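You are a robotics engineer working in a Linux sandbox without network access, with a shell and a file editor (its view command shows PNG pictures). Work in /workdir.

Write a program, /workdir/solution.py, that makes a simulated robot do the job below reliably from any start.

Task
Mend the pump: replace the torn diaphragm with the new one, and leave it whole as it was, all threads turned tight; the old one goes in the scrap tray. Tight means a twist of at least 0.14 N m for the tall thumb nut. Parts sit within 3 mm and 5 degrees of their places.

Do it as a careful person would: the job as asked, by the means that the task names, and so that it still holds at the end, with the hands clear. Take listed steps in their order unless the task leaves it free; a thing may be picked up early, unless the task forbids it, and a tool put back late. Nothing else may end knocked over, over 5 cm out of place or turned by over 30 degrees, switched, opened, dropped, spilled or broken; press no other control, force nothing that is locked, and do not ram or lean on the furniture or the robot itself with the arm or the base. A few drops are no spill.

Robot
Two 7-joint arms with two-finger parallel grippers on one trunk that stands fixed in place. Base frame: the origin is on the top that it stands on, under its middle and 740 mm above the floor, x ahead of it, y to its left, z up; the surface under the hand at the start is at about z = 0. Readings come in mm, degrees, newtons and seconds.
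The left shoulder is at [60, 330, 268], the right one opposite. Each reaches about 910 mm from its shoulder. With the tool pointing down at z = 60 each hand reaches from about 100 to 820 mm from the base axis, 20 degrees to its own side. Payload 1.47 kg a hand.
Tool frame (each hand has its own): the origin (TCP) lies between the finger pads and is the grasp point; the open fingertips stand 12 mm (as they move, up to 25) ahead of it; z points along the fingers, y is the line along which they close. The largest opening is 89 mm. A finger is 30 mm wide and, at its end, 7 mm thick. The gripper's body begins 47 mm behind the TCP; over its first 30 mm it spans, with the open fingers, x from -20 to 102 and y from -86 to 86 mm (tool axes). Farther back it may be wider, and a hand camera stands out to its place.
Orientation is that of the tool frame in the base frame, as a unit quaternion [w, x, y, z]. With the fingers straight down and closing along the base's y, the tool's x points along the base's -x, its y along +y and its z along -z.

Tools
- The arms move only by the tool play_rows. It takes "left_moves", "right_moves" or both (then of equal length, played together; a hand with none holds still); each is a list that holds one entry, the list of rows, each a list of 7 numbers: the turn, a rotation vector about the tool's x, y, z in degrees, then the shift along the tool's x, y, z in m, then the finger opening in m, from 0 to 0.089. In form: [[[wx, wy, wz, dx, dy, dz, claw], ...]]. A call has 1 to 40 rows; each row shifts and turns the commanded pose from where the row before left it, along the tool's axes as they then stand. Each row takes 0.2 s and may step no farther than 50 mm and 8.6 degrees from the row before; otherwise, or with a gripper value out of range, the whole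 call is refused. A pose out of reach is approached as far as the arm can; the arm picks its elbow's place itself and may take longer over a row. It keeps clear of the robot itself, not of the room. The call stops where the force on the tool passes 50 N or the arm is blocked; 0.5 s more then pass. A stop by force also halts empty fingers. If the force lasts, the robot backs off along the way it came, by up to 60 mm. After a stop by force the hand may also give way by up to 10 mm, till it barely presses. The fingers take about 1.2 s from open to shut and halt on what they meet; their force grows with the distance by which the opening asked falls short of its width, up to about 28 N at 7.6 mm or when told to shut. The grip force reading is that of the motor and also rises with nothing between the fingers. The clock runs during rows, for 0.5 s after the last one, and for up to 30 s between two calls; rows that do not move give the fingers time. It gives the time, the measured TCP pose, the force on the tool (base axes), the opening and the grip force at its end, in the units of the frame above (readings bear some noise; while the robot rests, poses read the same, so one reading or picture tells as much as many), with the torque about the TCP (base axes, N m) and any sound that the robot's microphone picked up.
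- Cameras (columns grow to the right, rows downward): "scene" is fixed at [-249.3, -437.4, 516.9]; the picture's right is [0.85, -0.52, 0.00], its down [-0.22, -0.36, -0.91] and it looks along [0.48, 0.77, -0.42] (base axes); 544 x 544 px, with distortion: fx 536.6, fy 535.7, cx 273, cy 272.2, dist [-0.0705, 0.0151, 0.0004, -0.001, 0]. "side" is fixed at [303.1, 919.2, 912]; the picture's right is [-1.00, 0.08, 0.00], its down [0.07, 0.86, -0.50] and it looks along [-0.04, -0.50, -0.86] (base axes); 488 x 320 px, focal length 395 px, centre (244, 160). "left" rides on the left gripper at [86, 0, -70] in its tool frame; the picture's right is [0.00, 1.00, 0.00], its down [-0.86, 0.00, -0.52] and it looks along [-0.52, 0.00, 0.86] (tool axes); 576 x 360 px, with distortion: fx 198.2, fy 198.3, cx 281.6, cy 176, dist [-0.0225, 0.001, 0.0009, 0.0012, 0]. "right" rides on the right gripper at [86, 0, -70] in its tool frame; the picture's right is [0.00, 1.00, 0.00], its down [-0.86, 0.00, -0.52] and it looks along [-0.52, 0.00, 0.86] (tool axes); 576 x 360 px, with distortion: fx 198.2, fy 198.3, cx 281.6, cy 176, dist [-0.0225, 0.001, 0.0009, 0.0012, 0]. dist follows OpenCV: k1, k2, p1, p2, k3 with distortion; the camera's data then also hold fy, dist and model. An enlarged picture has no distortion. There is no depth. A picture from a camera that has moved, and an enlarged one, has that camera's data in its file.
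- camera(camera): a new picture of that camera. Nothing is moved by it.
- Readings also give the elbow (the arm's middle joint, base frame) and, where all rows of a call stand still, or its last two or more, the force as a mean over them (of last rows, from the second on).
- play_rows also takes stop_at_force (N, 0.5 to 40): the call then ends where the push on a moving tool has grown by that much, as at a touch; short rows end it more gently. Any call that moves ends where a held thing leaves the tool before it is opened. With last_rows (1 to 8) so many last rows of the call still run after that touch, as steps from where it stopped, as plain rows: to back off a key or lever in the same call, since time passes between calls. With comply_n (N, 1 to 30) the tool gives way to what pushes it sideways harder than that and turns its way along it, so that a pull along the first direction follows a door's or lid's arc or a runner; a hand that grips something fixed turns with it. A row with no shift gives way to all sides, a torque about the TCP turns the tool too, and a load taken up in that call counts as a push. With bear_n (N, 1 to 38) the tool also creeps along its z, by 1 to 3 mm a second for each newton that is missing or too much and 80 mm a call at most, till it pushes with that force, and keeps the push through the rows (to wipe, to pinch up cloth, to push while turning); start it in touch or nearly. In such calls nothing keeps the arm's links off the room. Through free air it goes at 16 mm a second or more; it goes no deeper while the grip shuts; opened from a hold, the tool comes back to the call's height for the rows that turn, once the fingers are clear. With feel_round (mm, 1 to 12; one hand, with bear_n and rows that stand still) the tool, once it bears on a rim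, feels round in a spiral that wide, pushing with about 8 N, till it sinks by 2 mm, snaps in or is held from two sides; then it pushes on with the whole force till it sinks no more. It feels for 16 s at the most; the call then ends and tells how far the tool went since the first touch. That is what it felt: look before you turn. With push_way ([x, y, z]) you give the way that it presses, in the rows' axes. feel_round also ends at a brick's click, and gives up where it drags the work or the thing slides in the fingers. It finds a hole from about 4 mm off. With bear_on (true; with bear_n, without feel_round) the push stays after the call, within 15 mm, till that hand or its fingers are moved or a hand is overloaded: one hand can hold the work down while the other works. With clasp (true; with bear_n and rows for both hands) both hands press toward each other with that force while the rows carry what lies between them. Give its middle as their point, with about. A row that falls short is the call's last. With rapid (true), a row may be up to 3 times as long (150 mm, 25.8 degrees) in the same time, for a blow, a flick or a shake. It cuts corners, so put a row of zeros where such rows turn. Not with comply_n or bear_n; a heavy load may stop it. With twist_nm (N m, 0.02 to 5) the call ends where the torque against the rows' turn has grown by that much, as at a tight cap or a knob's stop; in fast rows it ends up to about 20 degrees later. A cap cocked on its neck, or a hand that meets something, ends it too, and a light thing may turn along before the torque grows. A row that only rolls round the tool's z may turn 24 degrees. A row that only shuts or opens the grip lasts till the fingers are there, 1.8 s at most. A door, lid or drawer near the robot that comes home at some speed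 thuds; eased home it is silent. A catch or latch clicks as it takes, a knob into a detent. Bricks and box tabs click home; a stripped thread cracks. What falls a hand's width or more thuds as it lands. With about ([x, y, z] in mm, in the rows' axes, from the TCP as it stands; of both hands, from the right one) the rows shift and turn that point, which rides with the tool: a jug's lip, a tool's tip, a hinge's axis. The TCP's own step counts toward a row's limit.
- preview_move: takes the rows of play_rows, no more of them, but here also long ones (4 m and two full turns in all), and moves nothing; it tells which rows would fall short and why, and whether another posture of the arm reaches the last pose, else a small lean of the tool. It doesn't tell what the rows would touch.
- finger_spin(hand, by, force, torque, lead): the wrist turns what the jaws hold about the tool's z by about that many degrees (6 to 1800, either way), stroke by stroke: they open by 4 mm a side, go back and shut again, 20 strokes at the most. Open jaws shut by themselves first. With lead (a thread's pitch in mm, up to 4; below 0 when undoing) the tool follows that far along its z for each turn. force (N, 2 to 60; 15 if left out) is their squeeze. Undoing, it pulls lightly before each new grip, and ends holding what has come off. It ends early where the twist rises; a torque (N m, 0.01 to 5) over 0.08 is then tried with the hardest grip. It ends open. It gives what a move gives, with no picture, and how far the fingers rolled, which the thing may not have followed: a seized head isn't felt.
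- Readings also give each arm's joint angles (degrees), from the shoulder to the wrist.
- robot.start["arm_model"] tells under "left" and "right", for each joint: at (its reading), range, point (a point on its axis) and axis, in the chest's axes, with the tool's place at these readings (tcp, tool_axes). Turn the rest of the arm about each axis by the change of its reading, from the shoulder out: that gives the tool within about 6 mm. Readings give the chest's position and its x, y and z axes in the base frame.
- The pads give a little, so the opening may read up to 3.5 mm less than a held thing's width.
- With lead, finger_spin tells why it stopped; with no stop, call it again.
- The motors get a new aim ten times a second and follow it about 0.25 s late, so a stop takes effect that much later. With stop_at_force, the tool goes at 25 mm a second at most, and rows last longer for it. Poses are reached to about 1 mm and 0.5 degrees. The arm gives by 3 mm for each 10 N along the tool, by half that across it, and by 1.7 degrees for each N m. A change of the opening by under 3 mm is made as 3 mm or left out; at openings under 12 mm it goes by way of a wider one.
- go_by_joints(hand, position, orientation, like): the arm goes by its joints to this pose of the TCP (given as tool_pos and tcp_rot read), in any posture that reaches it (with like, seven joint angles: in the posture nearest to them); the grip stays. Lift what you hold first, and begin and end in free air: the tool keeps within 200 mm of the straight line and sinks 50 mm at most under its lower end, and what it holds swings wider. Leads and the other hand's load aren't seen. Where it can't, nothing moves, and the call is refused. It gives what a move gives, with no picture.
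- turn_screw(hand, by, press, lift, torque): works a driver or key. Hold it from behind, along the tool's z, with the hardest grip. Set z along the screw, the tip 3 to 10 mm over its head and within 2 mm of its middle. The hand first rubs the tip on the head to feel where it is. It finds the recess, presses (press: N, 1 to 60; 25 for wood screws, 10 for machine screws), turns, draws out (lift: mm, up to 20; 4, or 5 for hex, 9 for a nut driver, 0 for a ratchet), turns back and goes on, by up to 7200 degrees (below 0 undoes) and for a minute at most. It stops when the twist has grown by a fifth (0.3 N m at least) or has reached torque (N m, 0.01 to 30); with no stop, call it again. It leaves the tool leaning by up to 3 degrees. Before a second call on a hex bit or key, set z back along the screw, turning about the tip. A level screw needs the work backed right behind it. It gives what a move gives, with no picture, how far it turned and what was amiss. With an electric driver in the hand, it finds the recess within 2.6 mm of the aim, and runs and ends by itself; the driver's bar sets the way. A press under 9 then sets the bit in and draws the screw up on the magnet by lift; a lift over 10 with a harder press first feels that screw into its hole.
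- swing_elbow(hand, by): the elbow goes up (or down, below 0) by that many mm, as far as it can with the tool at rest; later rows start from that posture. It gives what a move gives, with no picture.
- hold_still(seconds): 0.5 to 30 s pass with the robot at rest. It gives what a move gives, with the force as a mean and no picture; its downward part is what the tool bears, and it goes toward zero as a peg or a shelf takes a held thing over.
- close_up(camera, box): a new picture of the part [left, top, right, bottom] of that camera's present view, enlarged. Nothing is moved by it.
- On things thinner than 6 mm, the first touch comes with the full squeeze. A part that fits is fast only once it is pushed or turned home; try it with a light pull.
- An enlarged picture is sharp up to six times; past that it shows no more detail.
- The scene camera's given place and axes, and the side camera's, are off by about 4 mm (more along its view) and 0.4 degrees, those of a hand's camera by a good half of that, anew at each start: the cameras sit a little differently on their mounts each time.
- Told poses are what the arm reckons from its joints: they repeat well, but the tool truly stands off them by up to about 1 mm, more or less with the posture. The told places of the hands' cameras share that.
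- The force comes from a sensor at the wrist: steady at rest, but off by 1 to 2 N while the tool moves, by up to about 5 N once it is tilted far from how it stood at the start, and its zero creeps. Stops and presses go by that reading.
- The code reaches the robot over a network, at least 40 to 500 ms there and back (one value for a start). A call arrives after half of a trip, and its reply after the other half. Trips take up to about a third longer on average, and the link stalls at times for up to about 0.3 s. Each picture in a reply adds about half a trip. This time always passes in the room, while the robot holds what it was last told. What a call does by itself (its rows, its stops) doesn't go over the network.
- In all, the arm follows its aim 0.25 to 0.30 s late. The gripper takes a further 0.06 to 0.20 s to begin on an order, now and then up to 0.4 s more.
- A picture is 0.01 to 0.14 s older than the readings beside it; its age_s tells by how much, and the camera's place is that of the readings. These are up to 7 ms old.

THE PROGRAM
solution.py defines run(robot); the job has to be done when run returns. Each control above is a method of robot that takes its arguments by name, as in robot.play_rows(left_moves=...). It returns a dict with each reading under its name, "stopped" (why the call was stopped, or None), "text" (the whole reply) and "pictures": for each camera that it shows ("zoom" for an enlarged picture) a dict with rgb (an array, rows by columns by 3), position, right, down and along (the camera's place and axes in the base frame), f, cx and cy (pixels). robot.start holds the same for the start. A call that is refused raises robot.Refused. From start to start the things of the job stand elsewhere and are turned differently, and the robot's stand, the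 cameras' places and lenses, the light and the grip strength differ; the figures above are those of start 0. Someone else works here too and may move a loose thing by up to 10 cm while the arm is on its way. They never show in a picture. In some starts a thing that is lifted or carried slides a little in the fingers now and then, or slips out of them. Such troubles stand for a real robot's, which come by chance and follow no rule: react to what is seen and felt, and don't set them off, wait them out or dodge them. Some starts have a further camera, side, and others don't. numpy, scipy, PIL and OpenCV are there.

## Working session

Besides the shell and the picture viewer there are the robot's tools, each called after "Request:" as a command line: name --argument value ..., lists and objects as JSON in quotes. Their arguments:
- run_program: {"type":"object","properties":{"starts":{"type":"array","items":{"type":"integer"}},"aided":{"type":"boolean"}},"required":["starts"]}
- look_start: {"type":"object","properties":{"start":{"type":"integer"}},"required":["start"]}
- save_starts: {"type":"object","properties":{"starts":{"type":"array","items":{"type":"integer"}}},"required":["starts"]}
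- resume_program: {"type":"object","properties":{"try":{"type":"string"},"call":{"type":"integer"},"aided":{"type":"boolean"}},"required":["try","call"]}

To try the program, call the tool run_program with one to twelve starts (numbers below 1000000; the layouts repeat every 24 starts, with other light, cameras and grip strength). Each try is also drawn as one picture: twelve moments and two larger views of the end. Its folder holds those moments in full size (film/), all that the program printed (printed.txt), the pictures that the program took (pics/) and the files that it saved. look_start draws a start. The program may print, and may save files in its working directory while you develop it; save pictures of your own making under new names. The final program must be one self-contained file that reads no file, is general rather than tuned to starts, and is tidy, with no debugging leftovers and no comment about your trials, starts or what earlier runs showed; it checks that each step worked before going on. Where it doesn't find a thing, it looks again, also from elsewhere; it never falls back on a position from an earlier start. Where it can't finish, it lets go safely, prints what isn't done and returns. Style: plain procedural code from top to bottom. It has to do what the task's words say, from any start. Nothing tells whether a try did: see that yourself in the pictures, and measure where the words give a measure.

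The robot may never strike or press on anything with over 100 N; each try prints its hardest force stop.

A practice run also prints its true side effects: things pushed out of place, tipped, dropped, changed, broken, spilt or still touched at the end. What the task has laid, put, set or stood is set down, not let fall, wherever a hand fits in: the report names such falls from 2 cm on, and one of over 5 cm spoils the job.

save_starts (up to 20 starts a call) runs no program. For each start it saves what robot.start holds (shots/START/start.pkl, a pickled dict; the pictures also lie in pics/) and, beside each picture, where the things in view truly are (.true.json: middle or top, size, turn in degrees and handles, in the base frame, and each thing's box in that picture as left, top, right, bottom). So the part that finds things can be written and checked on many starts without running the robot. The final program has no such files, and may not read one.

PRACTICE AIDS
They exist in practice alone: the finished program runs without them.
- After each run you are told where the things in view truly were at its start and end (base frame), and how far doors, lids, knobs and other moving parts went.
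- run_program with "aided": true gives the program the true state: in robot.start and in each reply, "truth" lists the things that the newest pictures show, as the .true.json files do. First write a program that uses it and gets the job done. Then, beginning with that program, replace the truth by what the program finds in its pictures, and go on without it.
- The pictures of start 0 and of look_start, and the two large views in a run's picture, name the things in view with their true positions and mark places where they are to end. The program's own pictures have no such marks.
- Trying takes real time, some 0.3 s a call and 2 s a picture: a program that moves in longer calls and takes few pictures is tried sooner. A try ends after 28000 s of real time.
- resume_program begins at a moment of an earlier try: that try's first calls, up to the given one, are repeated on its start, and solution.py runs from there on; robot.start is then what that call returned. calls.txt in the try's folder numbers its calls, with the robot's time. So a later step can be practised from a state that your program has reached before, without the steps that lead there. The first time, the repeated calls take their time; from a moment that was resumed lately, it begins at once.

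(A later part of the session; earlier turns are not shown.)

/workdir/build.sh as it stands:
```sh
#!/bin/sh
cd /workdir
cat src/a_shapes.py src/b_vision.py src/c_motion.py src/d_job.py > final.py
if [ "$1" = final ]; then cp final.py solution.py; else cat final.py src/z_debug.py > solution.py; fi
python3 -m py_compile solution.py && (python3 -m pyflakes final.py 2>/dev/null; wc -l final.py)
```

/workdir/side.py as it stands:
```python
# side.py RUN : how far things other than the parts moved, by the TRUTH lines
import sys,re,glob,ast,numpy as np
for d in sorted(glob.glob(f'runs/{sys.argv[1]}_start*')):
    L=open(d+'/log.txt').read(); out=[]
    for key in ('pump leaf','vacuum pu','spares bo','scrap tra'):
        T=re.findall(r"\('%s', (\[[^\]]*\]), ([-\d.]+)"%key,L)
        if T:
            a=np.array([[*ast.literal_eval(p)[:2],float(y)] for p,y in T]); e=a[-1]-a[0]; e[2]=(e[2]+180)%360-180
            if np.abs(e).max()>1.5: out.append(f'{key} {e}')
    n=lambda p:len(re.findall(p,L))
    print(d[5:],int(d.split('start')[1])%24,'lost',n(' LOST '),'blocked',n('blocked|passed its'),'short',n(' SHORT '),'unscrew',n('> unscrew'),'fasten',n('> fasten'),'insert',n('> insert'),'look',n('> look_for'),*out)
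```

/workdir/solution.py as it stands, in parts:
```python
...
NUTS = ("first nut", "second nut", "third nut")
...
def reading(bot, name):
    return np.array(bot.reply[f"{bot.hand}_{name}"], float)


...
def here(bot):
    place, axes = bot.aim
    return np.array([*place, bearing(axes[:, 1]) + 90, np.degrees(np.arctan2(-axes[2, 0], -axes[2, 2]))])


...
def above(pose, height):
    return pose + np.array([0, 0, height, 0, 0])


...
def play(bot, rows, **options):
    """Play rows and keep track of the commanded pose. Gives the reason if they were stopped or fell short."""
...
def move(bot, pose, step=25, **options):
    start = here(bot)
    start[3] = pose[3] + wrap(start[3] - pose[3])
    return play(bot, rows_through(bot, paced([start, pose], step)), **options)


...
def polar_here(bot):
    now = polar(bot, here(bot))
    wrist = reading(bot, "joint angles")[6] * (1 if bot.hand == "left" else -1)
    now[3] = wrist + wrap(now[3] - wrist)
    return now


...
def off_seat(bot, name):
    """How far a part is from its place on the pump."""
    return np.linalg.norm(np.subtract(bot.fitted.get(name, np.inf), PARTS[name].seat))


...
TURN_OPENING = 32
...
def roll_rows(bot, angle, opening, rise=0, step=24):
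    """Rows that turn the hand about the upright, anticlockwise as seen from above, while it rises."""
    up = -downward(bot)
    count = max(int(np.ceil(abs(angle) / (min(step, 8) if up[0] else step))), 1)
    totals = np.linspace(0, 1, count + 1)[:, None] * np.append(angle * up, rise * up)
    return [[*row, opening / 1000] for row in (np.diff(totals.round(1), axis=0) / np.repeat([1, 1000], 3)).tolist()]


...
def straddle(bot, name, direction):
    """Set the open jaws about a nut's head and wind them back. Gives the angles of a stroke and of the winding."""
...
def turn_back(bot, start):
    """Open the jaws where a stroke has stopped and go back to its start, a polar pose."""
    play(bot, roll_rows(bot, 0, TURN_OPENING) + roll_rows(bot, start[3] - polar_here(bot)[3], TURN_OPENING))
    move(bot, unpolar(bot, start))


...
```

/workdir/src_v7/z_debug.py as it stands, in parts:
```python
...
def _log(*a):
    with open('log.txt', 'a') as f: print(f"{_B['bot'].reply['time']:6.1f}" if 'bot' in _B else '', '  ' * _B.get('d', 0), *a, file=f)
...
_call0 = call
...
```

Request:
run_program --starts '[3000,3001,3004,3006,3008,3011,3013,3014,3017,3018,3019,3021]'

```text
start 3000: the program ran to its end; ended at 961 s after 461 calls; force stops 0; side effects: none; picture: runs/030_start3000/film.png
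truly, at the start (base frame, mm): vacuum pump middle [319.0, 369.0, 78.0], turned 169.0 degrees; new diaphragm middle [-137.0, 89.0, 25.0], turned -129.0 degrees; valve plate middle [260.0, 380.0, 119.0], turned 169.0 degrees; pump head middle [253.0, 382.0, 139.0], turned 169.0 degrees; tall thumb nut middle [253.0, 342.0, 154.0], turned 169.0 degrees; tall thumb nut middle [298.0, 390.0, 154.0], turned 169.0 degrees; tall thumb nut middle [229.0, 403.0, 154.0], turned 169.0 degrees; scrap top [383.0, 601.0, 4.0], turned -113.0 degrees; pump leaflet middle [504.0, 170.0, 133.0], turned -138.0 degrees; scrap tray middle [383.0, 601.0, 13.0], turned -113.0 degrees
truly, at the end (base frame, mm): vacuum pump middle [319.0, 369.0, 78.0], turned 169.0 degrees; new diaphragm middle [259.0, 379.0, 107.0], turned 20.0 degrees; valve plate middle [260.0, 381.0, 119.0], turned 169.0 degrees; pump head middle [253.0, 382.0, 139.0], turned 169.0 degrees; tall thumb nut middle [252.0, 342.0, 154.0], turned 15.0 degrees; tall thumb nut middle [298.0, 390.0, 154.0], turned 6.0 degrees; tall thumb nut middle [228.0, 403.0, 154.0], turned -61.0 degrees; torn diaphragm middle [385.0, 601.0, 11.0], turned -171.0 degrees; scrap top [384.0, 601.0, 4.0], turned -113.0 degrees; pump leaflet middle [504.0, 170.0, 133.0], turned -138.0 degrees; scrap tray middle [384.0, 601.0, 13.0], turned -113.0 degrees
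The pump is mended and the torn diaphragm lies in the scrap tray.

start 3001: the program ran to its end; ended at 1101 s after 569 calls; force stops 0; side effects: none; picture: runs/030_start3001/film.png
truly, at the start (base frame, mm): vacuum pump middle [178.0, 119.0, 78.0], turned -52.0 degrees; new diaphragm middle [85.0, -114.0, 25.0], turned -99.0 degrees; valve plate middle [215.0, 72.0, 119.0], turned -52.0 degrees; pump head middle [219.0, 66.0, 139.0], turned -52.0 degrees; tall thumb nut middle [246.0, 96.0, 154.0], turned -52.0 degrees; tall thumb nut middle [180.0, 89.0, 154.0], turned -52.0 degrees; tall thumb nut middle [224.0, 34.0, 154.0], turned -52.0 degrees; scrap top [108.0, 563.0, 4.0], turned -115.0 degrees; pump leaflet middle [457.0, 374.0, 133.0], turned -105.0 degrees; scrap tray middle [108.0, 563.0, 13.0], turned -115.0 degrees
truly, at the end (base frame, mm): vacuum pump middle [178.0, 119.0, 78.0], turned -52.0 degrees; new diaphragm middle [216.0, 72.0, 107.0], turned -72.0 degrees; valve plate middle [215.0, 71.0, 119.0], turned -52.0 degrees; pump head middle [219.0, 66.0, 139.0], turned -52.0 degrees; tall thumb nut middle [246.0, 96.0, 154.0], turned 14.0 degrees; tall thumb nut middle [180.0, 90.0, 154.0], turned 160.0 degrees; tall thumb nut middle [224.0, 34.0, 154.0], turned 159.0 degrees; torn diaphragm middle [109.0, 565.0, 11.0], turned 92.0 degrees; scrap top [108.0, 563.0, 4.0], turned -115.0 degrees; spares board middle [85.0, -114.0, 9.0], turned -99.0 degrees; pump leaflet middle [457.0, 374.0, 133.0], turned -105.0 degrees
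The pump is mended and the torn diaphragm lies in the scrap tray.

start 3004: the program ran to its end; ended at 918 s after 466 calls; force stops 0; side effects: none; picture: runs/030_start3004/film.png
truly, at the start (base frame, mm): vacuum pump middle [312.0, 360.0, 78.0], turned -84.0 degrees; new diaphragm middle [-132.0, 125.0, 25.0], turned -141.0 degrees; valve plate middle [318.0, 300.0, 119.0], turned -84.0 degrees; pump head middle [319.0, 293.0, 139.0], turned -84.0 degrees; tall thumb nut middle [357.0, 304.0, 154.0], turned -84.0 degrees; tall thumb nut middle [298.0, 333.0, 154.0], turned -84.0 degrees; tall thumb nut middle [306.0, 263.0, 154.0], turned -84.0 degrees; scrap top [434.0, 587.0, 4.0], turned -141.0 degrees; pump leaflet middle [501.0, 154.0, 133.0], turned -147.0 degrees; scrap tray middle [434.0, 587.0, 13.0], turned -141.0 degrees
truly, at the end (base frame, mm): vacuum pump middle [312.0, 360.0, 78.0], turned -84.0 degrees; new diaphragm middle [319.0, 300.0, 107.0], turned -40.0 degrees; valve plate middle [319.0, 301.0, 119.0], turned -84.0 degrees; pump head middle [319.0, 293.0, 139.0], turned -84.0 degrees; tall thumb nut middle [357.0, 304.0, 154.0], turned 34.0 degrees; tall thumb nut middle [298.0, 334.0, 154.0], turned 64.0 degrees; tall thumb nut middle [306.0, 263.0, 154.0], turned 51.0 degrees; torn diaphragm middle [433.0, 588.0, 11.0], turned -39.0 degrees; scrap top [434.0, 587.0, 4.0], turned -141.0 degrees; pump leaflet middle [501.0, 154.0, 133.0], turned -147.0 degrees
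The pump is mended and the torn diaphragm lies in the scrap tray.

start 3006: the program ran to its end; ended at 971 s after 479 calls; force stops 0; side effects: none; picture: runs/030_start3006/film.png
truly, at the start (base frame, mm): vacuum pump middle [183.0, 165.0, 78.0], turned -107.0 degrees; new diaphragm middle [-127.0, 102.0, 25.0], turned -119.0 degrees; valve plate middle [166.0, 108.0, 119.0], turned -107.0 degrees; pump head middle [163.0, 101.0, 139.0], turned -107.0 degrees; tall thumb nut middle [203.0, 96.0, 154.0], turned -107.0 degrees; tall thumb nut middle [160.0, 146.0, 154.0], turned -107.0 degrees; tall thumb nut middle [139.0, 79.0, 154.0], turned -107.0 degrees; scrap top [385.0, 624.0, 4.0], turned -169.0 degrees; pump leaflet middle [447.0, 71.0, 133.0], turned -143.0 degrees
truly, at the end (base frame, mm): vacuum pump middle [183.0, 165.0, 78.0], turned -107.0 degrees; new diaphragm middle [166.0, 107.0, 107.0], turned -45.0 degrees; valve plate middle [165.0, 108.0, 119.0], turned -107.0 degrees; pump head middle [164.0, 101.0, 139.0], turned -107.0 degrees; tall thumb nut middle [203.0, 96.0, 154.0], turned 127.0 degrees; tall thumb nut middle [160.0, 146.0, 154.0], turned 80.0 degrees; tall thumb nut middle [140.0, 79.0, 154.0], turned 19.0 degrees; torn diaphragm middle [387.0, 625.0, 11.0], turned -5.0 degrees; scrap top [386.0, 624.0, 4.0], turned -169.0 degrees; pump leaflet middle [447.0, 71.0, 133.0], turned -143.0 degrees; spares board middle [-127.0, 102.0, 9.0], turned -119.0 degrees
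The pump is mended and the torn diaphragm lies in the scrap tray.

start 3008: the program ran to its end; ended at 979 s after 491 calls; force stops 0; side effects: none; picture: runs/030_start3008/film.png
truly, at the start (base frame, mm): vacuum pump middle [132.0, 121.0, 78.0], turned -128.0 degrees; new diaphragm middle [-179.0, 63.0, 25.0], turned -143.0 degrees; valve plate middle [95.0, 74.0, 119.0], turned -128.0 degrees; pump head middle [90.0, 68.0, 139.0], turned -128.0 degrees; tall thumb nut middle [125.0, 50.0, 154.0], turned -128.0 degrees; tall thumb nut middle [104.0, 112.0, 154.0], turned -128.0 degrees; tall thumb nut middle [60.0, 57.0, 154.0], turned -128.0 degrees; scrap top [301.0, 567.0, 4.0], turned -152.0 degrees; pump leaflet middle [472.0, 106.0, 133.0], turned -120.0 degrees; scrap tray middle [301.0, 567.0, 13.0], turned -152.0 degrees
truly, at the end (base frame, mm): vacuum pump middle [132.0, 121.0, 78.0], turned -128.0 degrees; new diaphragm middle [95.0, 73.0, 107.0], turned -72.0 degrees; valve plate middle [95.0, 74.0, 119.0], turned -128.0 degrees; pump head middle [90.0, 68.0, 139.0], turned -129.0 degrees; tall thumb nut middle [126.0, 50.0, 154.0], turned 47.0 degrees; tall thumb nut middle [104.0, 112.0, 154.0], turned 18.0 degrees; tall thumb nut middle [60.0, 56.0, 154.0], turned 109.0 degrees; torn diaphragm middle [303.0, 565.0, 11.0], turned 0.0 degrees; scrap top [301.0, 567.0, 4.0], turned -152.0 degrees; spares board middle [-179.0, 63.0, 9.0], turned -143.0 degrees
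The pump is mended and the torn diaphragm lies in the scrap tray.

start 3011: the program ran to its end; ended at 927 s after 474 calls; force stops 0; side effects: none; picture: runs/030_start3011/film.png
truly, at the start (base frame, mm): vacuum pump middle [259.0, 190.0, 78.0], turned -140.0 degrees; new diaphragm middle [-108.0, 113.0, 25.0], turned -152.0 degrees; valve plate middle [213.0, 151.0, 119.0], turned -140.0 degrees; pump head middle [207.0, 146.0, 139.0], turned -140.0 degrees; tall thumb nut middle [238.0, 121.0, 154.0], turned -140.0 degrees; tall thumb nut middle [229.0, 186.0, 154.0], turned -140.0 degrees; tall thumb nut middle [175.0, 141.0, 154.0], turned -140.0 degrees; scrap top [474.0, 606.0, 4.0], turned -128.0 degrees; pump leaflet middle [456.0, 86.0, 133.0], turned -126.0 degrees; scrap tray middle [474.0, 606.0, 13.0], turned -128.0 degrees
truly, at the end (base frame, mm): vacuum pump middle [259.0, 190.0, 78.0], turned -140.0 degrees; new diaphragm middle [214.0, 151.0, 107.0], turned -81.0 degrees; valve plate middle [214.0, 151.0, 119.0], turned -140.0 degrees; pump head middle [208.0, 146.0, 139.0], turned -140.0 degrees; tall thumb nut middle [238.0, 121.0, 154.0], turned 27.0 degrees; tall thumb nut middle [230.0, 186.0, 154.0], turned 22.0 degrees; tall thumb nut middle [175.0, 141.0, 154.0], turned 62.0 degrees; torn diaphragm middle [475.0, 606.0, 11.0], turned -53.0 degrees; scrap top [475.0, 606.0, 4.0], turned -128.0 degrees; pump leaflet middle [456.0, 86.0, 133.0], turned -126.0 degrees; spares board middle [-108.0, 113.0, 9.0], turned -152.0 degrees
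The pump is mended and the torn diaphragm lies in the scrap tray.

start 3013: the program ran to its end; ended at 867 s after 456 calls; force stops 0; side effects: none; picture: runs/030_start3013/film.png
truly, at the start (base frame, mm): vacuum pump middle [252.0, 364.0, 78.0], turned -72.0 degrees; new diaphragm middle [-133.0, 162.0, 25.0], turned -133.0 degrees; valve plate middle [271.0, 306.0, 119.0], turned -72.0 degrees; pump head middle [273.0, 299.0, 139.0], turned -72.0 degrees; tall thumb nut middle [308.0, 318.0, 154.0], turned -72.0 degrees; tall thumb nut middle [244.0, 335.0, 154.0], turned -72.0 degrees; tall thumb nut middle [265.0, 268.0, 154.0], turned -72.0 degrees; scrap top [446.0, 627.0, 4.0], turned -116.0 degrees; pump leaflet middle [466.0, 80.0, 133.0], turned -120.0 degrees
truly, at the end (base frame, mm): vacuum pump middle [253.0, 363.0, 78.0], turned -73.0 degrees; new diaphragm middle [270.0, 306.0, 107.0], turned 12.0 degrees; valve plate middle [271.0, 305.0, 119.0], turned -73.0 degrees; pump head middle [273.0, 299.0, 139.0], turned -73.0 degrees; tall thumb nut middle [308.0, 318.0, 154.0], turned 124.0 degrees; tall thumb nut middle [244.0, 335.0, 154.0], turned 102.0 degrees; tall thumb nut middle [266.0, 267.0, 154.0], turned 146.0 degrees; torn diaphragm middle [446.0, 628.0, 11.0], turned -34.0 degrees; scrap top [446.0, 628.0, 4.0], turned -116.0 degrees; pump leaflet middle [466.0, 80.0, 133.0], turned -120.0 degrees
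The pump is mended and the torn diaphragm lies in the scrap tray.

start 3014: the program ran to its end; ended at 893 s after 441 calls; force stops 0; side effects: none; picture: runs/030_start3014/film.png
truly, at the start (base frame, mm): vacuum pump middle [163.0, 91.0, 78.0], turned -78.0 degrees; new diaphragm middle [103.0, -108.0, 25.0], turned -84.0 degrees; valve plate middle [175.0, 32.0, 119.0], turned -78.0 degrees; pump head middle [176.0, 25.0, 139.0], turned -78.0 degrees; tall thumb nut middle [213.0, 40.0, 154.0], turned -78.0 degrees; tall thumb nut middle [151.0, 63.0, 154.0], turned -78.0 degrees; tall thumb nut middle [166.0, -6.0, 154.0], turned -78.0 degrees; scrap top [105.0, 642.0, 4.0], turned -82.0 degrees; pump leaflet middle [430.0, 365.0, 133.0], turned -102.0 degrees; scrap tray middle [105.0, 642.0, 13.0], turned -82.0 degrees
truly, at the end (base frame, mm): vacuum pump middle [163.0, 90.0, 78.0], turned -78.0 degrees; new diaphragm middle [176.0, 31.0, 107.0], turned -58.0 degrees; valve plate middle [175.0, 31.0, 119.0], turned -78.0 degrees; pump head middle [176.0, 25.0, 139.0], turned -78.0 degrees; tall thumb nut middle [213.0, 40.0, 154.0], turned 128.0 degrees; tall thumb nut middle [152.0, 63.0, 154.0], turned 67.0 degrees; tall thumb nut middle [166.0, -6.0, 154.0], turned 78.0 degrees; torn diaphragm middle [105.0, 643.0, 11.0], turned 68.0 degrees; scrap top [105.0, 642.0, 4.0], turned -82.0 degrees; spares board middle [103.0, -108.0, 9.0], turned -84.0 degrees
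The pump is mended and the torn diaphragm lies in the scrap tray.

start 3017: the program ran to its end; ended at 916 s after 487 calls; force stops 0; side effects: none; picture: runs/030_start3017/film.png
truly, at the start (base frame, mm): vacuum pump middle [248.0, 274.0, 78.0], turned -113.0 degrees; new diaphragm middle [-122.0, 97.0, 25.0], turned -136.0 degrees; valve plate middle [225.0, 219.0, 119.0], turned -113.0 degrees; pump head middle [222.0, 212.0, 139.0], turned -113.0 degrees; tall thumb nut middle [261.0, 203.0, 154.0], turned -113.0 degrees; tall thumb nut middle [223.0, 258.0, 154.0], turned -113.0 degrees; tall thumb nut middle [196.0, 193.0, 154.0], turned -113.0 degrees; scrap top [395.0, 667.0, 4.0], turned -130.0 degrees; pump leaflet middle [501.0, 135.0, 133.0], turned -117.0 degrees; scrap tray middle [395.0, 667.0, 13.0], turned -130.0 degrees
truly, at the end (base frame, mm): vacuum pump middle [248.0, 274.0, 78.0], turned -113.0 degrees; new diaphragm middle [226.0, 219.0, 107.0], turned -59.0 degrees; valve plate middle [224.0, 218.0, 119.0], turned -113.0 degrees; pump head middle [222.0, 211.0, 139.0], turned -113.0 degrees; tall thumb nut middle [261.0, 204.0, 154.0], turned 120.0 degrees; tall thumb nut middle [224.0, 258.0, 154.0], turned 55.0 degrees; tall thumb nut middle [196.0, 193.0, 154.0], turned 69.0 degrees; torn diaphragm middle [397.0, 667.0, 11.0], turned -28.0 degrees; scrap top [395.0, 667.0, 4.0], turned -130.0 degrees; pump leaflet middle [501.0, 135.0, 133.0], turned -117.0 degrees
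The pump is mended and the torn diaphragm lies in the scrap tray.

start 3018: the program ran to its end; ended at 1128 s after 530 calls; force stops 0; side effects: none; picture: runs/030_start3018/film.png
truly, at the start (base frame, mm): vacuum pump middle [234.0, 285.0, 78.0], turned -135.0 degrees; new diaphragm middle [-181.0, 19.0, 25.0], turned -140.0 degrees; valve plate middle [192.0, 243.0, 119.0], turned -135.0 degrees; pump head middle [186.0, 238.0, 139.0], turned -135.0 degrees; tall thumb nut middle [219.0, 215.0, 154.0], turned -135.0 degrees; tall thumb nut middle [205.0, 279.0, 154.0], turned -135.0 degrees; tall thumb nut middle [155.0, 229.0, 154.0], turned -135.0 degrees; scrap top [279.0, 550.0, 4.0], turned -158.0 degrees; pump leaflet middle [378.0, 31.0, 133.0], turned -135.0 degrees; scrap tray middle [279.0, 550.0, 13.0], turned -158.0 degrees
truly, at the end (base frame, mm): vacuum pump middle [234.0, 285.0, 78.0], turned -135.0 degrees; new diaphragm middle [193.0, 242.0, 107.0], turned -36.0 degrees; valve plate middle [192.0, 243.0, 119.0], turned -135.0 degrees; pump head middle [187.0, 238.0, 139.0], turned -135.0 degrees; tall thumb nut middle [220.0, 215.0, 154.0], turned 42.0 degrees; tall thumb nut middle [205.0, 279.0, 154.0], turned 91.0 degrees; tall thumb nut middle [155.0, 229.0, 154.0], turned 139.0 degrees; torn diaphragm middle [280.0, 551.0, 11.0], turned -60.0 degrees; scrap top [279.0, 550.0, 4.0], turned -158.0 degrees; pump leaflet middle [378.0, 31.0, 133.0], turned -135.0 degrees; scrap tray middle [279.0, 550.0, 13.0], turned -158.0 degrees
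The pump is mended and the torn diaphragm lies in the scrap tray.

start 3019: the program ran to its end; ended at 1009 s after 489 calls; force stops 0; side effects: none; picture: runs/030_start3019/film.png
truly, at the start (base frame, mm): vacuum pump middle [126.0, 178.0, 78.0], turned -126.0 degrees; new diaphragm middle [-248.0, -5.0, 25.0], turned -149.0 degrees; valve plate middle [91.0, 130.0, 119.0], turned -126.0 degrees; pump head middle [86.0, 124.0, 139.0], turned -126.0 degrees; tall thumb nut middle [122.0, 107.0, 154.0], turned -126.0 degrees; tall thumb nut middle [98.0, 168.0, 154.0], turned -126.0 degrees; tall thumb nut middle [56.0, 111.0, 154.0], turned -126.0 degrees; scrap top [332.0, 511.0, 4.0], turned -155.0 degrees; pump leaflet middle [355.0, -10.0, 133.0], turned -139.0 degrees; scrap tray middle [332.0, 511.0, 13.0], turned -155.0 degrees
truly, at the end (base frame, mm): vacuum pump middle [126.0, 178.0, 78.0], turned -126.0 degrees; new diaphragm middle [91.0, 129.0, 107.0], turned -84.0 degrees; valve plate middle [91.0, 130.0, 119.0], turned -127.0 degrees; pump head middle [86.0, 124.0, 139.0], turned -127.0 degrees; tall thumb nut middle [122.0, 106.0, 154.0], turned -73.0 degrees; tall thumb nut middle [99.0, 168.0, 154.0], turned 3.0 degrees; tall thumb nut middle [57.0, 111.0, 154.0], turned 30.0 degrees; torn diaphragm middle [332.0, 512.0, 11.0], turned -13.0 degrees; scrap top [332.0, 511.0, 4.0], turned -155.0 degrees; pump leaflet middle [355.0, -10.0, 133.0], turned -139.0 degrees
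The pump is mended and the torn diaphragm lies in the scrap tray.

start 3021: the program ran to its end; ended at 1152 s after 573 calls; force stops 0; side effects: none; picture: runs/030_start3021/film.png
truly, at the start (base frame, mm): vacuum pump middle [199.0, -86.0, 78.0], turned 159.0 degrees; new diaphragm middle [257.0, 187.0, 25.0], turned 113.0 degrees; valve plate middle [143.0, -64.0, 119.0], turned 159.0 degrees; pump head middle [136.0, -61.0, 139.0], turned 159.0 degrees; tall thumb nut middle [129.0, -100.0, 154.0], turned 159.0 degrees; tall thumb nut middle [182.0, -61.0, 154.0], turned 159.0 degrees; tall thumb nut middle [116.0, -35.0, 154.0], turned 159.0 degrees; scrap top [188.0, -613.0, 4.0], turned 113.0 degrees; spares board middle [257.0, 187.0, 9.0], turned 113.0 degrees; scrap tray middle [188.0, -613.0, 13.0], turned 113.0 degrees
truly, at the end (base frame, mm): vacuum pump middle [199.0, -85.0, 78.0], turned 159.0 degrees; new diaphragm middle [144.0, -64.0, 107.0], turned 111.0 degrees; valve plate middle [143.0, -63.0, 119.0], turned 158.0 degrees; pump head middle [135.0, -61.0, 139.0], turned 159.0 degrees; tall thumb nut middle [129.0, -100.0, 154.0], turned -98.0 degrees; tall thumb nut middle [182.0, -61.0, 154.0], turned -9.0 degrees; tall thumb nut middle [116.0, -35.0, 154.0], turned 8.0 degrees; torn diaphragm middle [188.0, -613.0, 11.0], turned 26.0 degrees; scrap top [188.0, -613.0, 4.0], turned 113.0 degrees; spares board middle [257.0, 187.0, 9.0], turned 113.0 degrees
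The pump is mended and the torn diaphragm lies in the scrap tray.
```

```bash
cd /workdir && cmp final.py solution.py && md5sum solution.py runs/030_start3000/solution.py && cp solution.py solution_030.py && ls runs | tail -3
echo "--- torque read after the tightening stop, run 029"
for d in runs/029_*; do grep -B1 "tighten .* -> " $d/log.txt | grep -o "T [-0-9.]*\|tighten [-0-9]* -> [A-Za-z]*" | sed 's/tighten [-0-9]* -> //' | tr '\n' ' '; echo; done; tail -12 runs/030_start3000/calls.txt
```

```text
e78c48cc5157a2dde3bdad6379f44f46  solution.py
e78c48cc5157a2dde3bdad6379f44f46  runs/030_start3000/solution.py
030_start3018
030_start3019
030_start3021
--- torque read after the tightening stop, run 029
T -0.07 True T -0.08 True T -0.18 True 
T -0.13 True T -0.17 True T -0.16 True 
T -0.02 True T -0.13 True T -0.17 True 
T -0.11 True T -0.03 True T -0.16 True 
T -0.09 True T -0.13 True T -0.16 True 
T -0.08 True T -0.1 True T -0.1 True 
T -0.07 True T -0.04 True T -0.14 True 
T -0.04 True T -0.08 True T -0.14 True 
T -0.02 True T -0.12 True T -0.1 True 
T -0.13 True T -0.16 True T -0.2 True 
T -0.11 True T -0.11 True T -0.18 True 
T -0.12 True T -0.15 True T -0.14 True 
450 944.7 s play_rows
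451 945.6 s play_rows
452 947.9 s play_rows
453 949.8 s play_rows
454 950.7 s play_rows
455 954.0 s play_rows
456 955.3 s play_rows
457 956.2 s play_rows
458 958.0 s play_rows
459 958.9 s play_rows
460 959.2 s preview_move
461 961.3 s play_rows
```

View /workdir/runs/030_start3021/film.png

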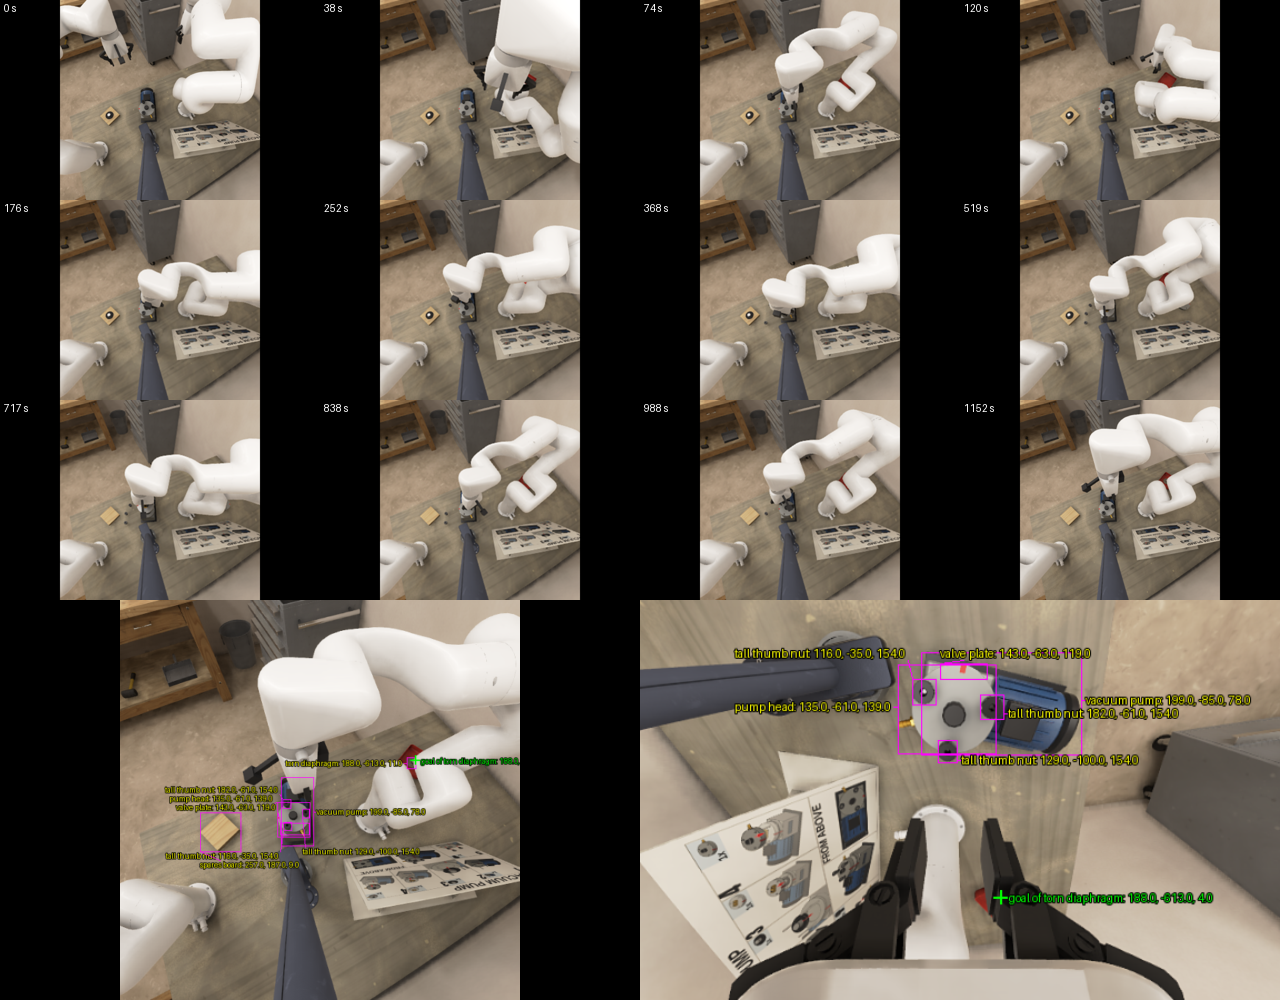

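```bash
cd /workdir && cat > dev/probe.py <<'EOF'


def _nut_yaw(bot, name):
    r = _call0(bot, 'camera', camera=bot.hand)
    c = [t for t in r.get('truth', []) if 'nut' in t['name'] and np.linalg.norm(np.array(t['centre'][:2]) - bot.at[name][:2]) < 10]
    return c[0]['yaw'] if c else None
def _probe(bot, name, label, ways):
    stroke, wound = straddle(bot, name, -1)
    play(bot, roll_rows(bot, -wound, TURN_OPENING))
    for way in ways:
        start = polar_here(bot)
        y0 = _nut_yaw(bot, name)
        play(bot, roll_rows(bot, 0, 0) + roll_rows(bot, 0, 0) * 2)
        t0, T = reading(bot, 'torque')[2], []
        for k in range(14):
            play(bot, roll_rows(bot, way, 0) + roll_rows(bot, 0, 0))
            T.append(round(float(reading(bot, 'torque')[2] - t0), 2))
            if way < 0 and abs(T[-1]) >= 0.14: break
        turn_back(bot, start)
        _log('PROBE', label, name, 'on' if way < 0 else 'off', 'yaw', y0, _nut_yaw(bot, name), 'T', T)
    move(bot, above(here(bot), 20))
_get_ready1 = get_ready
def get_ready(bot):
    _get_ready1(bot)
    _probe(bot, NUTS[0], 'before', (-1, 1))
_leave_off1 = leave_off
def leave_off(bot):
    if all(off_seat(bot, n) < 1 for n in (*NUTS, 'new diaphragm')):
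        for n in NUTS: _probe(bot, n, 'after', (-1, 1))
    _leave_off1(bot)
EOF
./build.sh && cat dev/probe.py >> solution.py && python3 -m py_compile solution.py && echo ok
```

```text
1557 final.py
ok
```

Request:
run_program --starts '[2547,2565,2564,2551,2556,2566]' --aided true

```text
start 2547: the program ran to its end; ended at 1434 s after 659 calls; force stops 0; side effects: none; picture: runs/031_start2547/film.png
truly, at the start (base frame, mm): vacuum pump middle [196.0, 204.0, 78.0], turned -177.0 degrees; new diaphragm middle [-137.0, 106.0, 25.0], turned -118.0 degrees; valve plate middle [136.0, 201.0, 119.0], turned -177.0 degrees; pump head middle [129.0, 201.0, 139.0], turned -177.0 degrees; tall thumb nut middle [138.0, 162.0, 154.0], turned -177.0 degrees; tall thumb nut middle [171.0, 219.0, 154.0], turned -177.0 degrees; tall thumb nut middle [100.0, 216.0, 154.0], turned -177.0 degrees; scrap top [429.0, 645.0, 4.0], turned -122.0 degrees; pump leaflet middle [428.0, 41.0, 133.0], turned -139.0 degrees; scrap tray middle [429.0, 645.0, 13.0], turned -122.0 degrees
truly, at the end (base frame, mm): vacuum pump middle [196.0, 204.0, 78.0], turned -177.0 degrees; new diaphragm middle [135.0, 202.0, 107.0], turned -40.0 degrees; valve plate middle [136.0, 201.0, 119.0], turned -177.0 degrees; pump head middle [129.0, 200.0, 139.0], turned -177.0 degrees; tall thumb nut middle [138.0, 162.0, 154.0], turned -15.0 degrees; tall thumb nut middle [170.0, 219.0, 154.0], turned -112.0 degrees; tall thumb nut middle [100.0, 216.0, 154.0], turned 32.0 degrees; torn diaphragm middle [430.0, 646.0, 11.0], turned -80.0 degrees; scrap top [429.0, 645.0, 4.0], turned -122.0 degrees; spares board middle [-137.0, 106.0, 9.0], turned -118.0 degrees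; pump leaflet middle [428.0, 41.0, 133.0], turned -139.0 degrees
The pump is mended and the torn diaphragm lies in the scrap tray.

start 2565: the program ran to its end; ended at 1082 s after 591 calls; force stops 0; side effects: none; picture: runs/031_start2565/film.png
truly, at the start (base frame, mm): vacuum pump middle [199.0, -86.0, 78.0], turned 159.0 degrees; new diaphragm middle [257.0, 187.0, 25.0], turned 113.0 degrees; valve plate middle [143.0, -64.0, 119.0], turned 159.0 degrees; pump head middle [136.0, -61.0, 139.0], turned 159.0 degrees; tall thumb nut middle [129.0, -100.0, 154.0], turned 159.0 degrees; tall thumb nut middle [182.0, -61.0, 154.0], turned 159.0 degrees; tall thumb nut middle [116.0, -35.0, 154.0], turned 159.0 degrees; scrap top [188.0, -613.0, 4.0], turned 113.0 degrees; spares board middle [257.0, 187.0, 9.0], turned 113.0 degrees
truly, at the end (base frame, mm): vacuum pump middle [199.0, -86.0, 78.0], turned 159.0 degrees; new diaphragm middle [144.0, -63.0, 107.0], turned 115.0 degrees; valve plate middle [144.0, -63.0, 119.0], turned 158.0 degrees; pump head middle [143.0, -224.0, 18.0], turned 13.0 degrees; tall thumb nut middle [264.0, 30.0, 13.0], turned -18.0 degrees; tall thumb nut middle [157.0, 102.0, 13.0], turned -7.0 degrees; tall thumb nut middle [192.0, 41.0, 13.0], turned -95.0 degrees; torn diaphragm middle [188.0, -613.0, 11.0], turned 26.0 degrees; scrap top [188.0, -613.0, 4.0], turned 113.0 degrees; spares board middle [257.0, 187.0, 9.0], turned 113.0 degrees
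Stopped: the pump head isn't found. Not done: fit the pump head, fit the first nut, fit the second nut, fit the third nut

start 2564: the program ran to its end; ended at 1258 s after 635 calls; force stops 0; side effects: none; picture: runs/031_start2564/film.png
truly, at the start (base frame, mm): vacuum pump middle [270.0, 272.0, 78.0], turned -171.0 degrees; new diaphragm middle [-244.0, 40.0, 25.0], turned -137.0 degrees; valve plate middle [211.0, 263.0, 119.0], turned -171.0 degrees; pump head middle [203.0, 261.0, 139.0], turned -171.0 degrees; tall thumb nut middle [217.0, 224.0, 154.0], turned -171.0 degrees; tall thumb nut middle [243.0, 285.0, 154.0], turned -171.0 degrees; tall thumb nut middle [173.0, 273.0, 154.0], turned -171.0 degrees; scrap top [315.0, 559.0, 4.0], turned -130.0 degrees; pump leaflet middle [337.0, -38.0, 133.0], turned -133.0 degrees; scrap tray middle [315.0, 559.0, 13.0], turned -130.0 degrees
truly, at the end (base frame, mm): vacuum pump middle [270.0, 272.0, 78.0], turned -171.0 degrees; new diaphragm middle [211.0, 261.0, 107.0], turned -17.0 degrees; valve plate middle [210.0, 262.0, 119.0], turned -171.0 degrees; pump head middle [203.0, 261.0, 139.0], turned -171.0 degrees; tall thumb nut middle [217.0, 224.0, 154.0], turned -7.0 degrees; tall thumb nut middle [243.0, 284.0, 154.0], turned 14.0 degrees; tall thumb nut middle [173.0, 273.0, 154.0], turned 93.0 degrees; torn diaphragm middle [314.0, 560.0, 11.0], turned -110.0 degrees; scrap top [315.0, 559.0, 4.0], turned -130.0 degrees; pump leaflet middle [337.0, -38.0, 133.0], turned -133.0 degrees
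The pump is mended and the torn diaphragm lies in the scrap tray.

start 2551: the program ran to its end; ended at 1099 s after 674 calls; force stops 0; side effects: none; picture: runs/031_start2551/film.png
truly, at the start (base frame, mm): vacuum pump middle [200.0, -106.0, 78.0], turned 23.0 degrees; new diaphragm middle [252.0, 225.0, 25.0], turned 89.0 degrees; valve plate middle [255.0, -83.0, 119.0], turned 23.0 degrees; pump head middle [262.0, -80.0, 139.0], turned 23.0 degrees; tall thumb nut middle [240.0, -47.0, 154.0], turned 23.0 degrees; tall thumb nut middle [229.0, -112.0, 154.0], turned 23.0 degrees; tall thumb nut middle [294.0, -84.0, 154.0], turned 23.0 degrees; scrap top [291.0, -503.0, 4.0], turned 90.0 degrees; scrap tray middle [291.0, -503.0, 13.0], turned 90.0 degrees
truly, at the end (base frame, mm): vacuum pump middle [201.0, -106.0, 78.0], turned 23.0 degrees; new diaphragm middle [257.0, -82.0, 107.0], turned 71.0 degrees; valve plate middle [256.0, -83.0, 119.0], turned 23.0 degrees; pump head middle [263.0, -80.0, 139.0], turned 22.0 degrees; tall thumb nut middle [240.0, -47.0, 154.0], turned -123.0 degrees; tall thumb nut middle [230.0, -112.0, 154.0], turned -160.0 degrees; tall thumb nut middle [295.0, -84.0, 154.0], turned -164.0 degrees; torn diaphragm middle [289.0, -503.0, 11.0], turned -71.0 degrees; scrap top [291.0, -503.0, 4.0], turned 90.0 degrees
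The pump is mended and the torn diaphragm lies in the scrap tray.

start 2556: the program ran to its end; ended at 1213 s after 593 calls; force stops 0; side effects: none; picture: runs/031_start2556/film.png
truly, at the start (base frame, mm): vacuum pump middle [320.0, 357.0, 78.0], turned -81.0 degrees; new diaphragm middle [-131.0, 109.0, 25.0], turned -137.0 degrees; valve plate middle [330.0, 298.0, 119.0], turned -81.0 degrees; pump head middle [331.0, 291.0, 139.0], turned -81.0 degrees; tall thumb nut middle [368.0, 304.0, 154.0], turned -81.0 degrees; tall thumb nut middle [308.0, 330.0, 154.0], turned -81.0 degrees; tall thumb nut middle [319.0, 261.0, 154.0], turned -81.0 degrees; scrap top [469.0, 595.0, 4.0], turned -149.0 degrees; pump leaflet middle [391.0, 56.0, 133.0], turned -138.0 degrees; scrap tray middle [469.0, 595.0, 13.0], turned -149.0 degrees
truly, at the end (base frame, mm): vacuum pump middle [320.0, 357.0, 78.0], turned -81.0 degrees; new diaphragm middle [329.0, 299.0, 107.0], turned -6.0 degrees; valve plate middle [330.0, 298.0, 119.0], turned -80.0 degrees; pump head middle [330.0, 290.0, 139.0], turned -80.0 degrees; tall thumb nut middle [368.0, 305.0, 154.0], turned 107.0 degrees; tall thumb nut middle [308.0, 330.0, 154.0], turned 89.0 degrees; tall thumb nut middle [319.0, 261.0, 154.0], turned -174.0 degrees; torn diaphragm middle [469.0, 597.0, 11.0], turned -42.0 degrees; scrap top [470.0, 595.0, 4.0], turned -149.0 degrees; pump leaflet middle [391.0, 56.0, 133.0], turned -138.0 degrees
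The pump is mended and the torn diaphragm lies in the scrap tray.

start 2566: the program ran to its end; ended at 1464 s after 693 calls; force stops 0; side effects: none; picture: runs/031_start2566/film.png
truly, at the start (base frame, mm): vacuum pump middle [199.0, 248.0, 78.0], turned -137.0 degrees; new diaphragm middle [-135.0, 115.0, 25.0], turned -139.0 degrees; valve plate middle [155.0, 207.0, 119.0], turned -137.0 degrees; pump head middle [149.0, 202.0, 139.0], turned -137.0 degrees; tall thumb nut middle [181.0, 179.0, 154.0], turned -137.0 degrees; tall thumb nut middle [169.0, 243.0, 154.0], turned -137.0 degrees; tall thumb nut middle [118.0, 195.0, 154.0], turned -137.0 degrees; scrap top [368.0, 618.0, 4.0], turned -114.0 degrees; pump leaflet middle [429.0, 81.0, 133.0], turned -128.0 degrees; scrap tray middle [368.0, 618.0, 13.0], turned -114.0 degrees
truly, at the end (base frame, mm): vacuum pump middle [199.0, 248.0, 78.0], turned -137.0 degrees; new diaphragm middle [155.0, 206.0, 107.0], turned -48.0 degrees; valve plate middle [156.0, 207.0, 119.0], turned -137.0 degrees; pump head middle [150.0, 201.0, 139.0], turned -137.0 degrees; tall thumb nut middle [182.0, 178.0, 154.0], turned 37.0 degrees; tall thumb nut middle [170.0, 243.0, 154.0], turned 126.0 degrees; tall thumb nut middle [118.0, 195.0, 154.0], turned 130.0 degrees; torn diaphragm middle [368.0, 617.0, 11.0], turned -47.0 degrees; scrap top [368.0, 618.0, 4.0], turned -114.0 degrees; pump leaflet middle [429.0, 81.0, 133.0], turned -128.0 degrees; spares board middle [-135.0, 115.0, 9.0], turned -139.0 degrees
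The pump is mended and the torn diaphragm lies in the scrap tray.
```

```bash
cd /workdir && ./build.sh final && md5sum solution.py && for d in runs/031_*; do echo $d; grep PROBE $d/log.txt | sed 's/  */ /g; s/^ *[0-9.]* PROBE //; s/, / /g; s/0\././g' | cut -c1-130; done; python3 side.py 031
```

```text
1557 final.py
e78c48cc5157a2dde3bdad6379f44f46  solution.py
runs/031_start2547
before first nut on yaw -177.0 -178.0 T [.09 .09 .1 .09 .14]
before first nut off yaw -178.0 -163.0 T [.05 .18 .15 .1 .08 .03 .14 .09 .05 .07 .06 .08 .07 .08]
after first nut on yaw -29.0 -29.0 T [.13 .16]
after first nut off yaw -29.0 -15.0 T [.05 .06 .04 .05 -.02 -.04 -.03 .03 .14 .16 .1 .03 .09 .04]
after second nut on yaw -127.0 -127.0 T [.2]
after second nut off yaw -127.0 -112.0 T [-.12 -.04 .06 .12 .11 -.06 .06 .11 .13 .04 .06 .12 .1 .01]
after third nut on yaw 2.0 2.0 T [.24]
after third nut off yaw 2.0 32.0 T [-.18 -.19 -.19 -.18 -.15 -.18 -.16 -.14 .03 -.14 -.07 -.12 -.12 -.12]
runs/031_start2551
before first nut on yaw 23.0 16.0 T [-.05 .1 .09 .0 .13 .12 .0 .19]
before first nut off yaw 16.0 26.0 T [-.01 -.08 -.08 -.06 -.06 -.04 -.03 -.04 .02 -.01 -.03 -.03 .15 .08]
after first nut on yaw -126.0 -127.0 T [.21]
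after first nut off yaw -127.0 -123.0 T [-.18 -.21 -.12 -.19 -.13 -.16 -.18 -.14 -.22 -.19 -.17 -.08 -.19 -.18]
after second nut on yaw -168.0 -17.0 T [.04 .14]
after second nut off yaw -17.0 -16.0 T [-.17 -.16 -.22 -.21 -.2 -.22 -.18 -.21 -.21 -.2 -.2 -.12 -.16 -.12]
after third nut on yaw -174.0 -174.0 T [-.21]
after third nut off yaw -174.0 -164.0 T [-.19 -.14 -.26 -.17 -.28 -.21 -.26 -.02 -.24 .02 -.05 -.05 -.2 -.16]
runs/031_start2556
before first nut on yaw -81.0 -86.0 T [-.01 .06 -.03 .09 .07 .14]
before first nut off yaw -86.0 -7.0 T [-.02 .11 .08 .01 .08 .16 .17 .11 .08 .05 .16 .16 .08 .12]
after first nut on yaw 93.0 92.0 T [.01 -.02 .02 .07 .05 .11 .12 .16]
after first nut off yaw 92.0 107.0 T [-.05 -.05 .07 .03 -.05 .01 -.04 -.03 -.01 .0 .0 .01 .0 .02]
after second nut on yaw 83.0 81.0 T [.0 .22]
after second nut off yaw 81.0 89.0 T [-.01 -.17 -.17 -.24 -.2 -.27 -.17 -.22 -.24 -.25 -.06 -.15 -.22 -.22]
after third nut on yaw 172.0 172.0 T [.08 .05 .05 .02 .05 .0 .1 .13 .13 .19]
after third nut off yaw 172.0 -174.0 T [-.12 -.19 -.18 -.16 -.14 -.11 -.07 -.12 -.11 .1 .1 .01 .0 .06]
runs/031_start2564
before first nut on yaw -171.0 179.0 T [.06 .02 .06 .02 .05 .05 .09 .1 .1 .06 .11 .04 .11 .17]
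before first nut off yaw 179.0 -169.0 T [-.08 -.02 -.04 -.03 -.05 .0 -.01 -.04 .03 -.02 -.01 .01 .01 .0]
after first nut on yaw -2.0 -2.0 T [.2]
after first nut off yaw -2.0 -7.0 T [-.01 -.08 -.14 -.17 -.09 -.1 -.11 -.12 -.12 .01 -.06 -.05 .01 -.06]
after second nut on yaw 1.0 .0 T [.1 .25]
after second nut off yaw .0 14.0 T [-.15 -.14 -.07 -.14 .11 -.13 .03 -.1 .1 -.06 .1 -.04 -.04 .07]
after third nut on yaw 82.0 81.0 T [.16]
after third nut off yaw 81.0 93.0 T [-.21 -.23 -.21 -.24 -.29 -.13 -.15 -.21 -.22 -.16 -.08 -.19 -.13 -.16]
runs/031_start2565
before first nut on yaw 159.0 155.0 T [.06 .11 .21]
before first nut off yaw 155.0 166.0 T [-.09 .0 -.1 -.1 .03 -.08 .12 .07 .1 -.04 -.06 .07 .07 .04]
runs/031_start2566
before first nut on yaw -137.0 -141.0 T [.06 .07 .06 .07 .06 .08 -.03 -.01 .05 .06 .08 .1 .07 .1]
before first nut off yaw -141.0 -127.0 T [-.11 -.14 -.12 -.11 -.13 -.11 -.1 -.1 -.09 -.08 -.09 -.08 -.08 -.07]
after first nut on yaw 32.0 31.0 T [.11 .16]
after first nut off yaw 31.0 37.0 T [.01 .02 .0 -.01 -.03 -.07 -.12 -.1 -.13 -.1 -.08 -.09 -.06 -.09]
after second nut on yaw 116.0 113.0 T [.06 .04 .0 .07 .01 -.02 .02 -.03 .05 .1 .1 .11 .11 .1]
after second nut off yaw 113.0 126.0 T [-.07 -.06 .09 -.08 .07 -.06 .15 -.05 .02 .12 .05 .09 .06 .03]
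after third nut on yaw 119.0 118.0 T [.01 .01 -.05 -.02 -.05 -.03 .01 .01 .06 .03 .07 .11 .12 .11]
after third nut off yaw 118.0 13.0 T [-.17 -.18 -.04 -.19 .01 -.17 -.12 -.07 -.12 -.06 -.13 .05 -.13 -.01]
031_start2547 3 lost 0 blocked 0 short 0 unscrew 3 fasten 3 insert 6 look 3
031_start2551 7 lost 1 blocked 0 short 0 unscrew 3 fasten 3 insert 6 look 5
031_start2556 12 lost 0 blocked 0 short 0 unscrew 3 fasten 3 insert 6 look 3
031_start2564 20 lost 0 blocked 0 short 0 unscrew 3 fasten 3 insert 6 look 3
031_start2565 21 lost 1 blocked 0 short 0 unscrew 3 fasten 0 insert 2 look 5
031_start2566 22 lost 0 blocked 0 short 0 unscrew 3 fasten 3 insert 6 look 3
```

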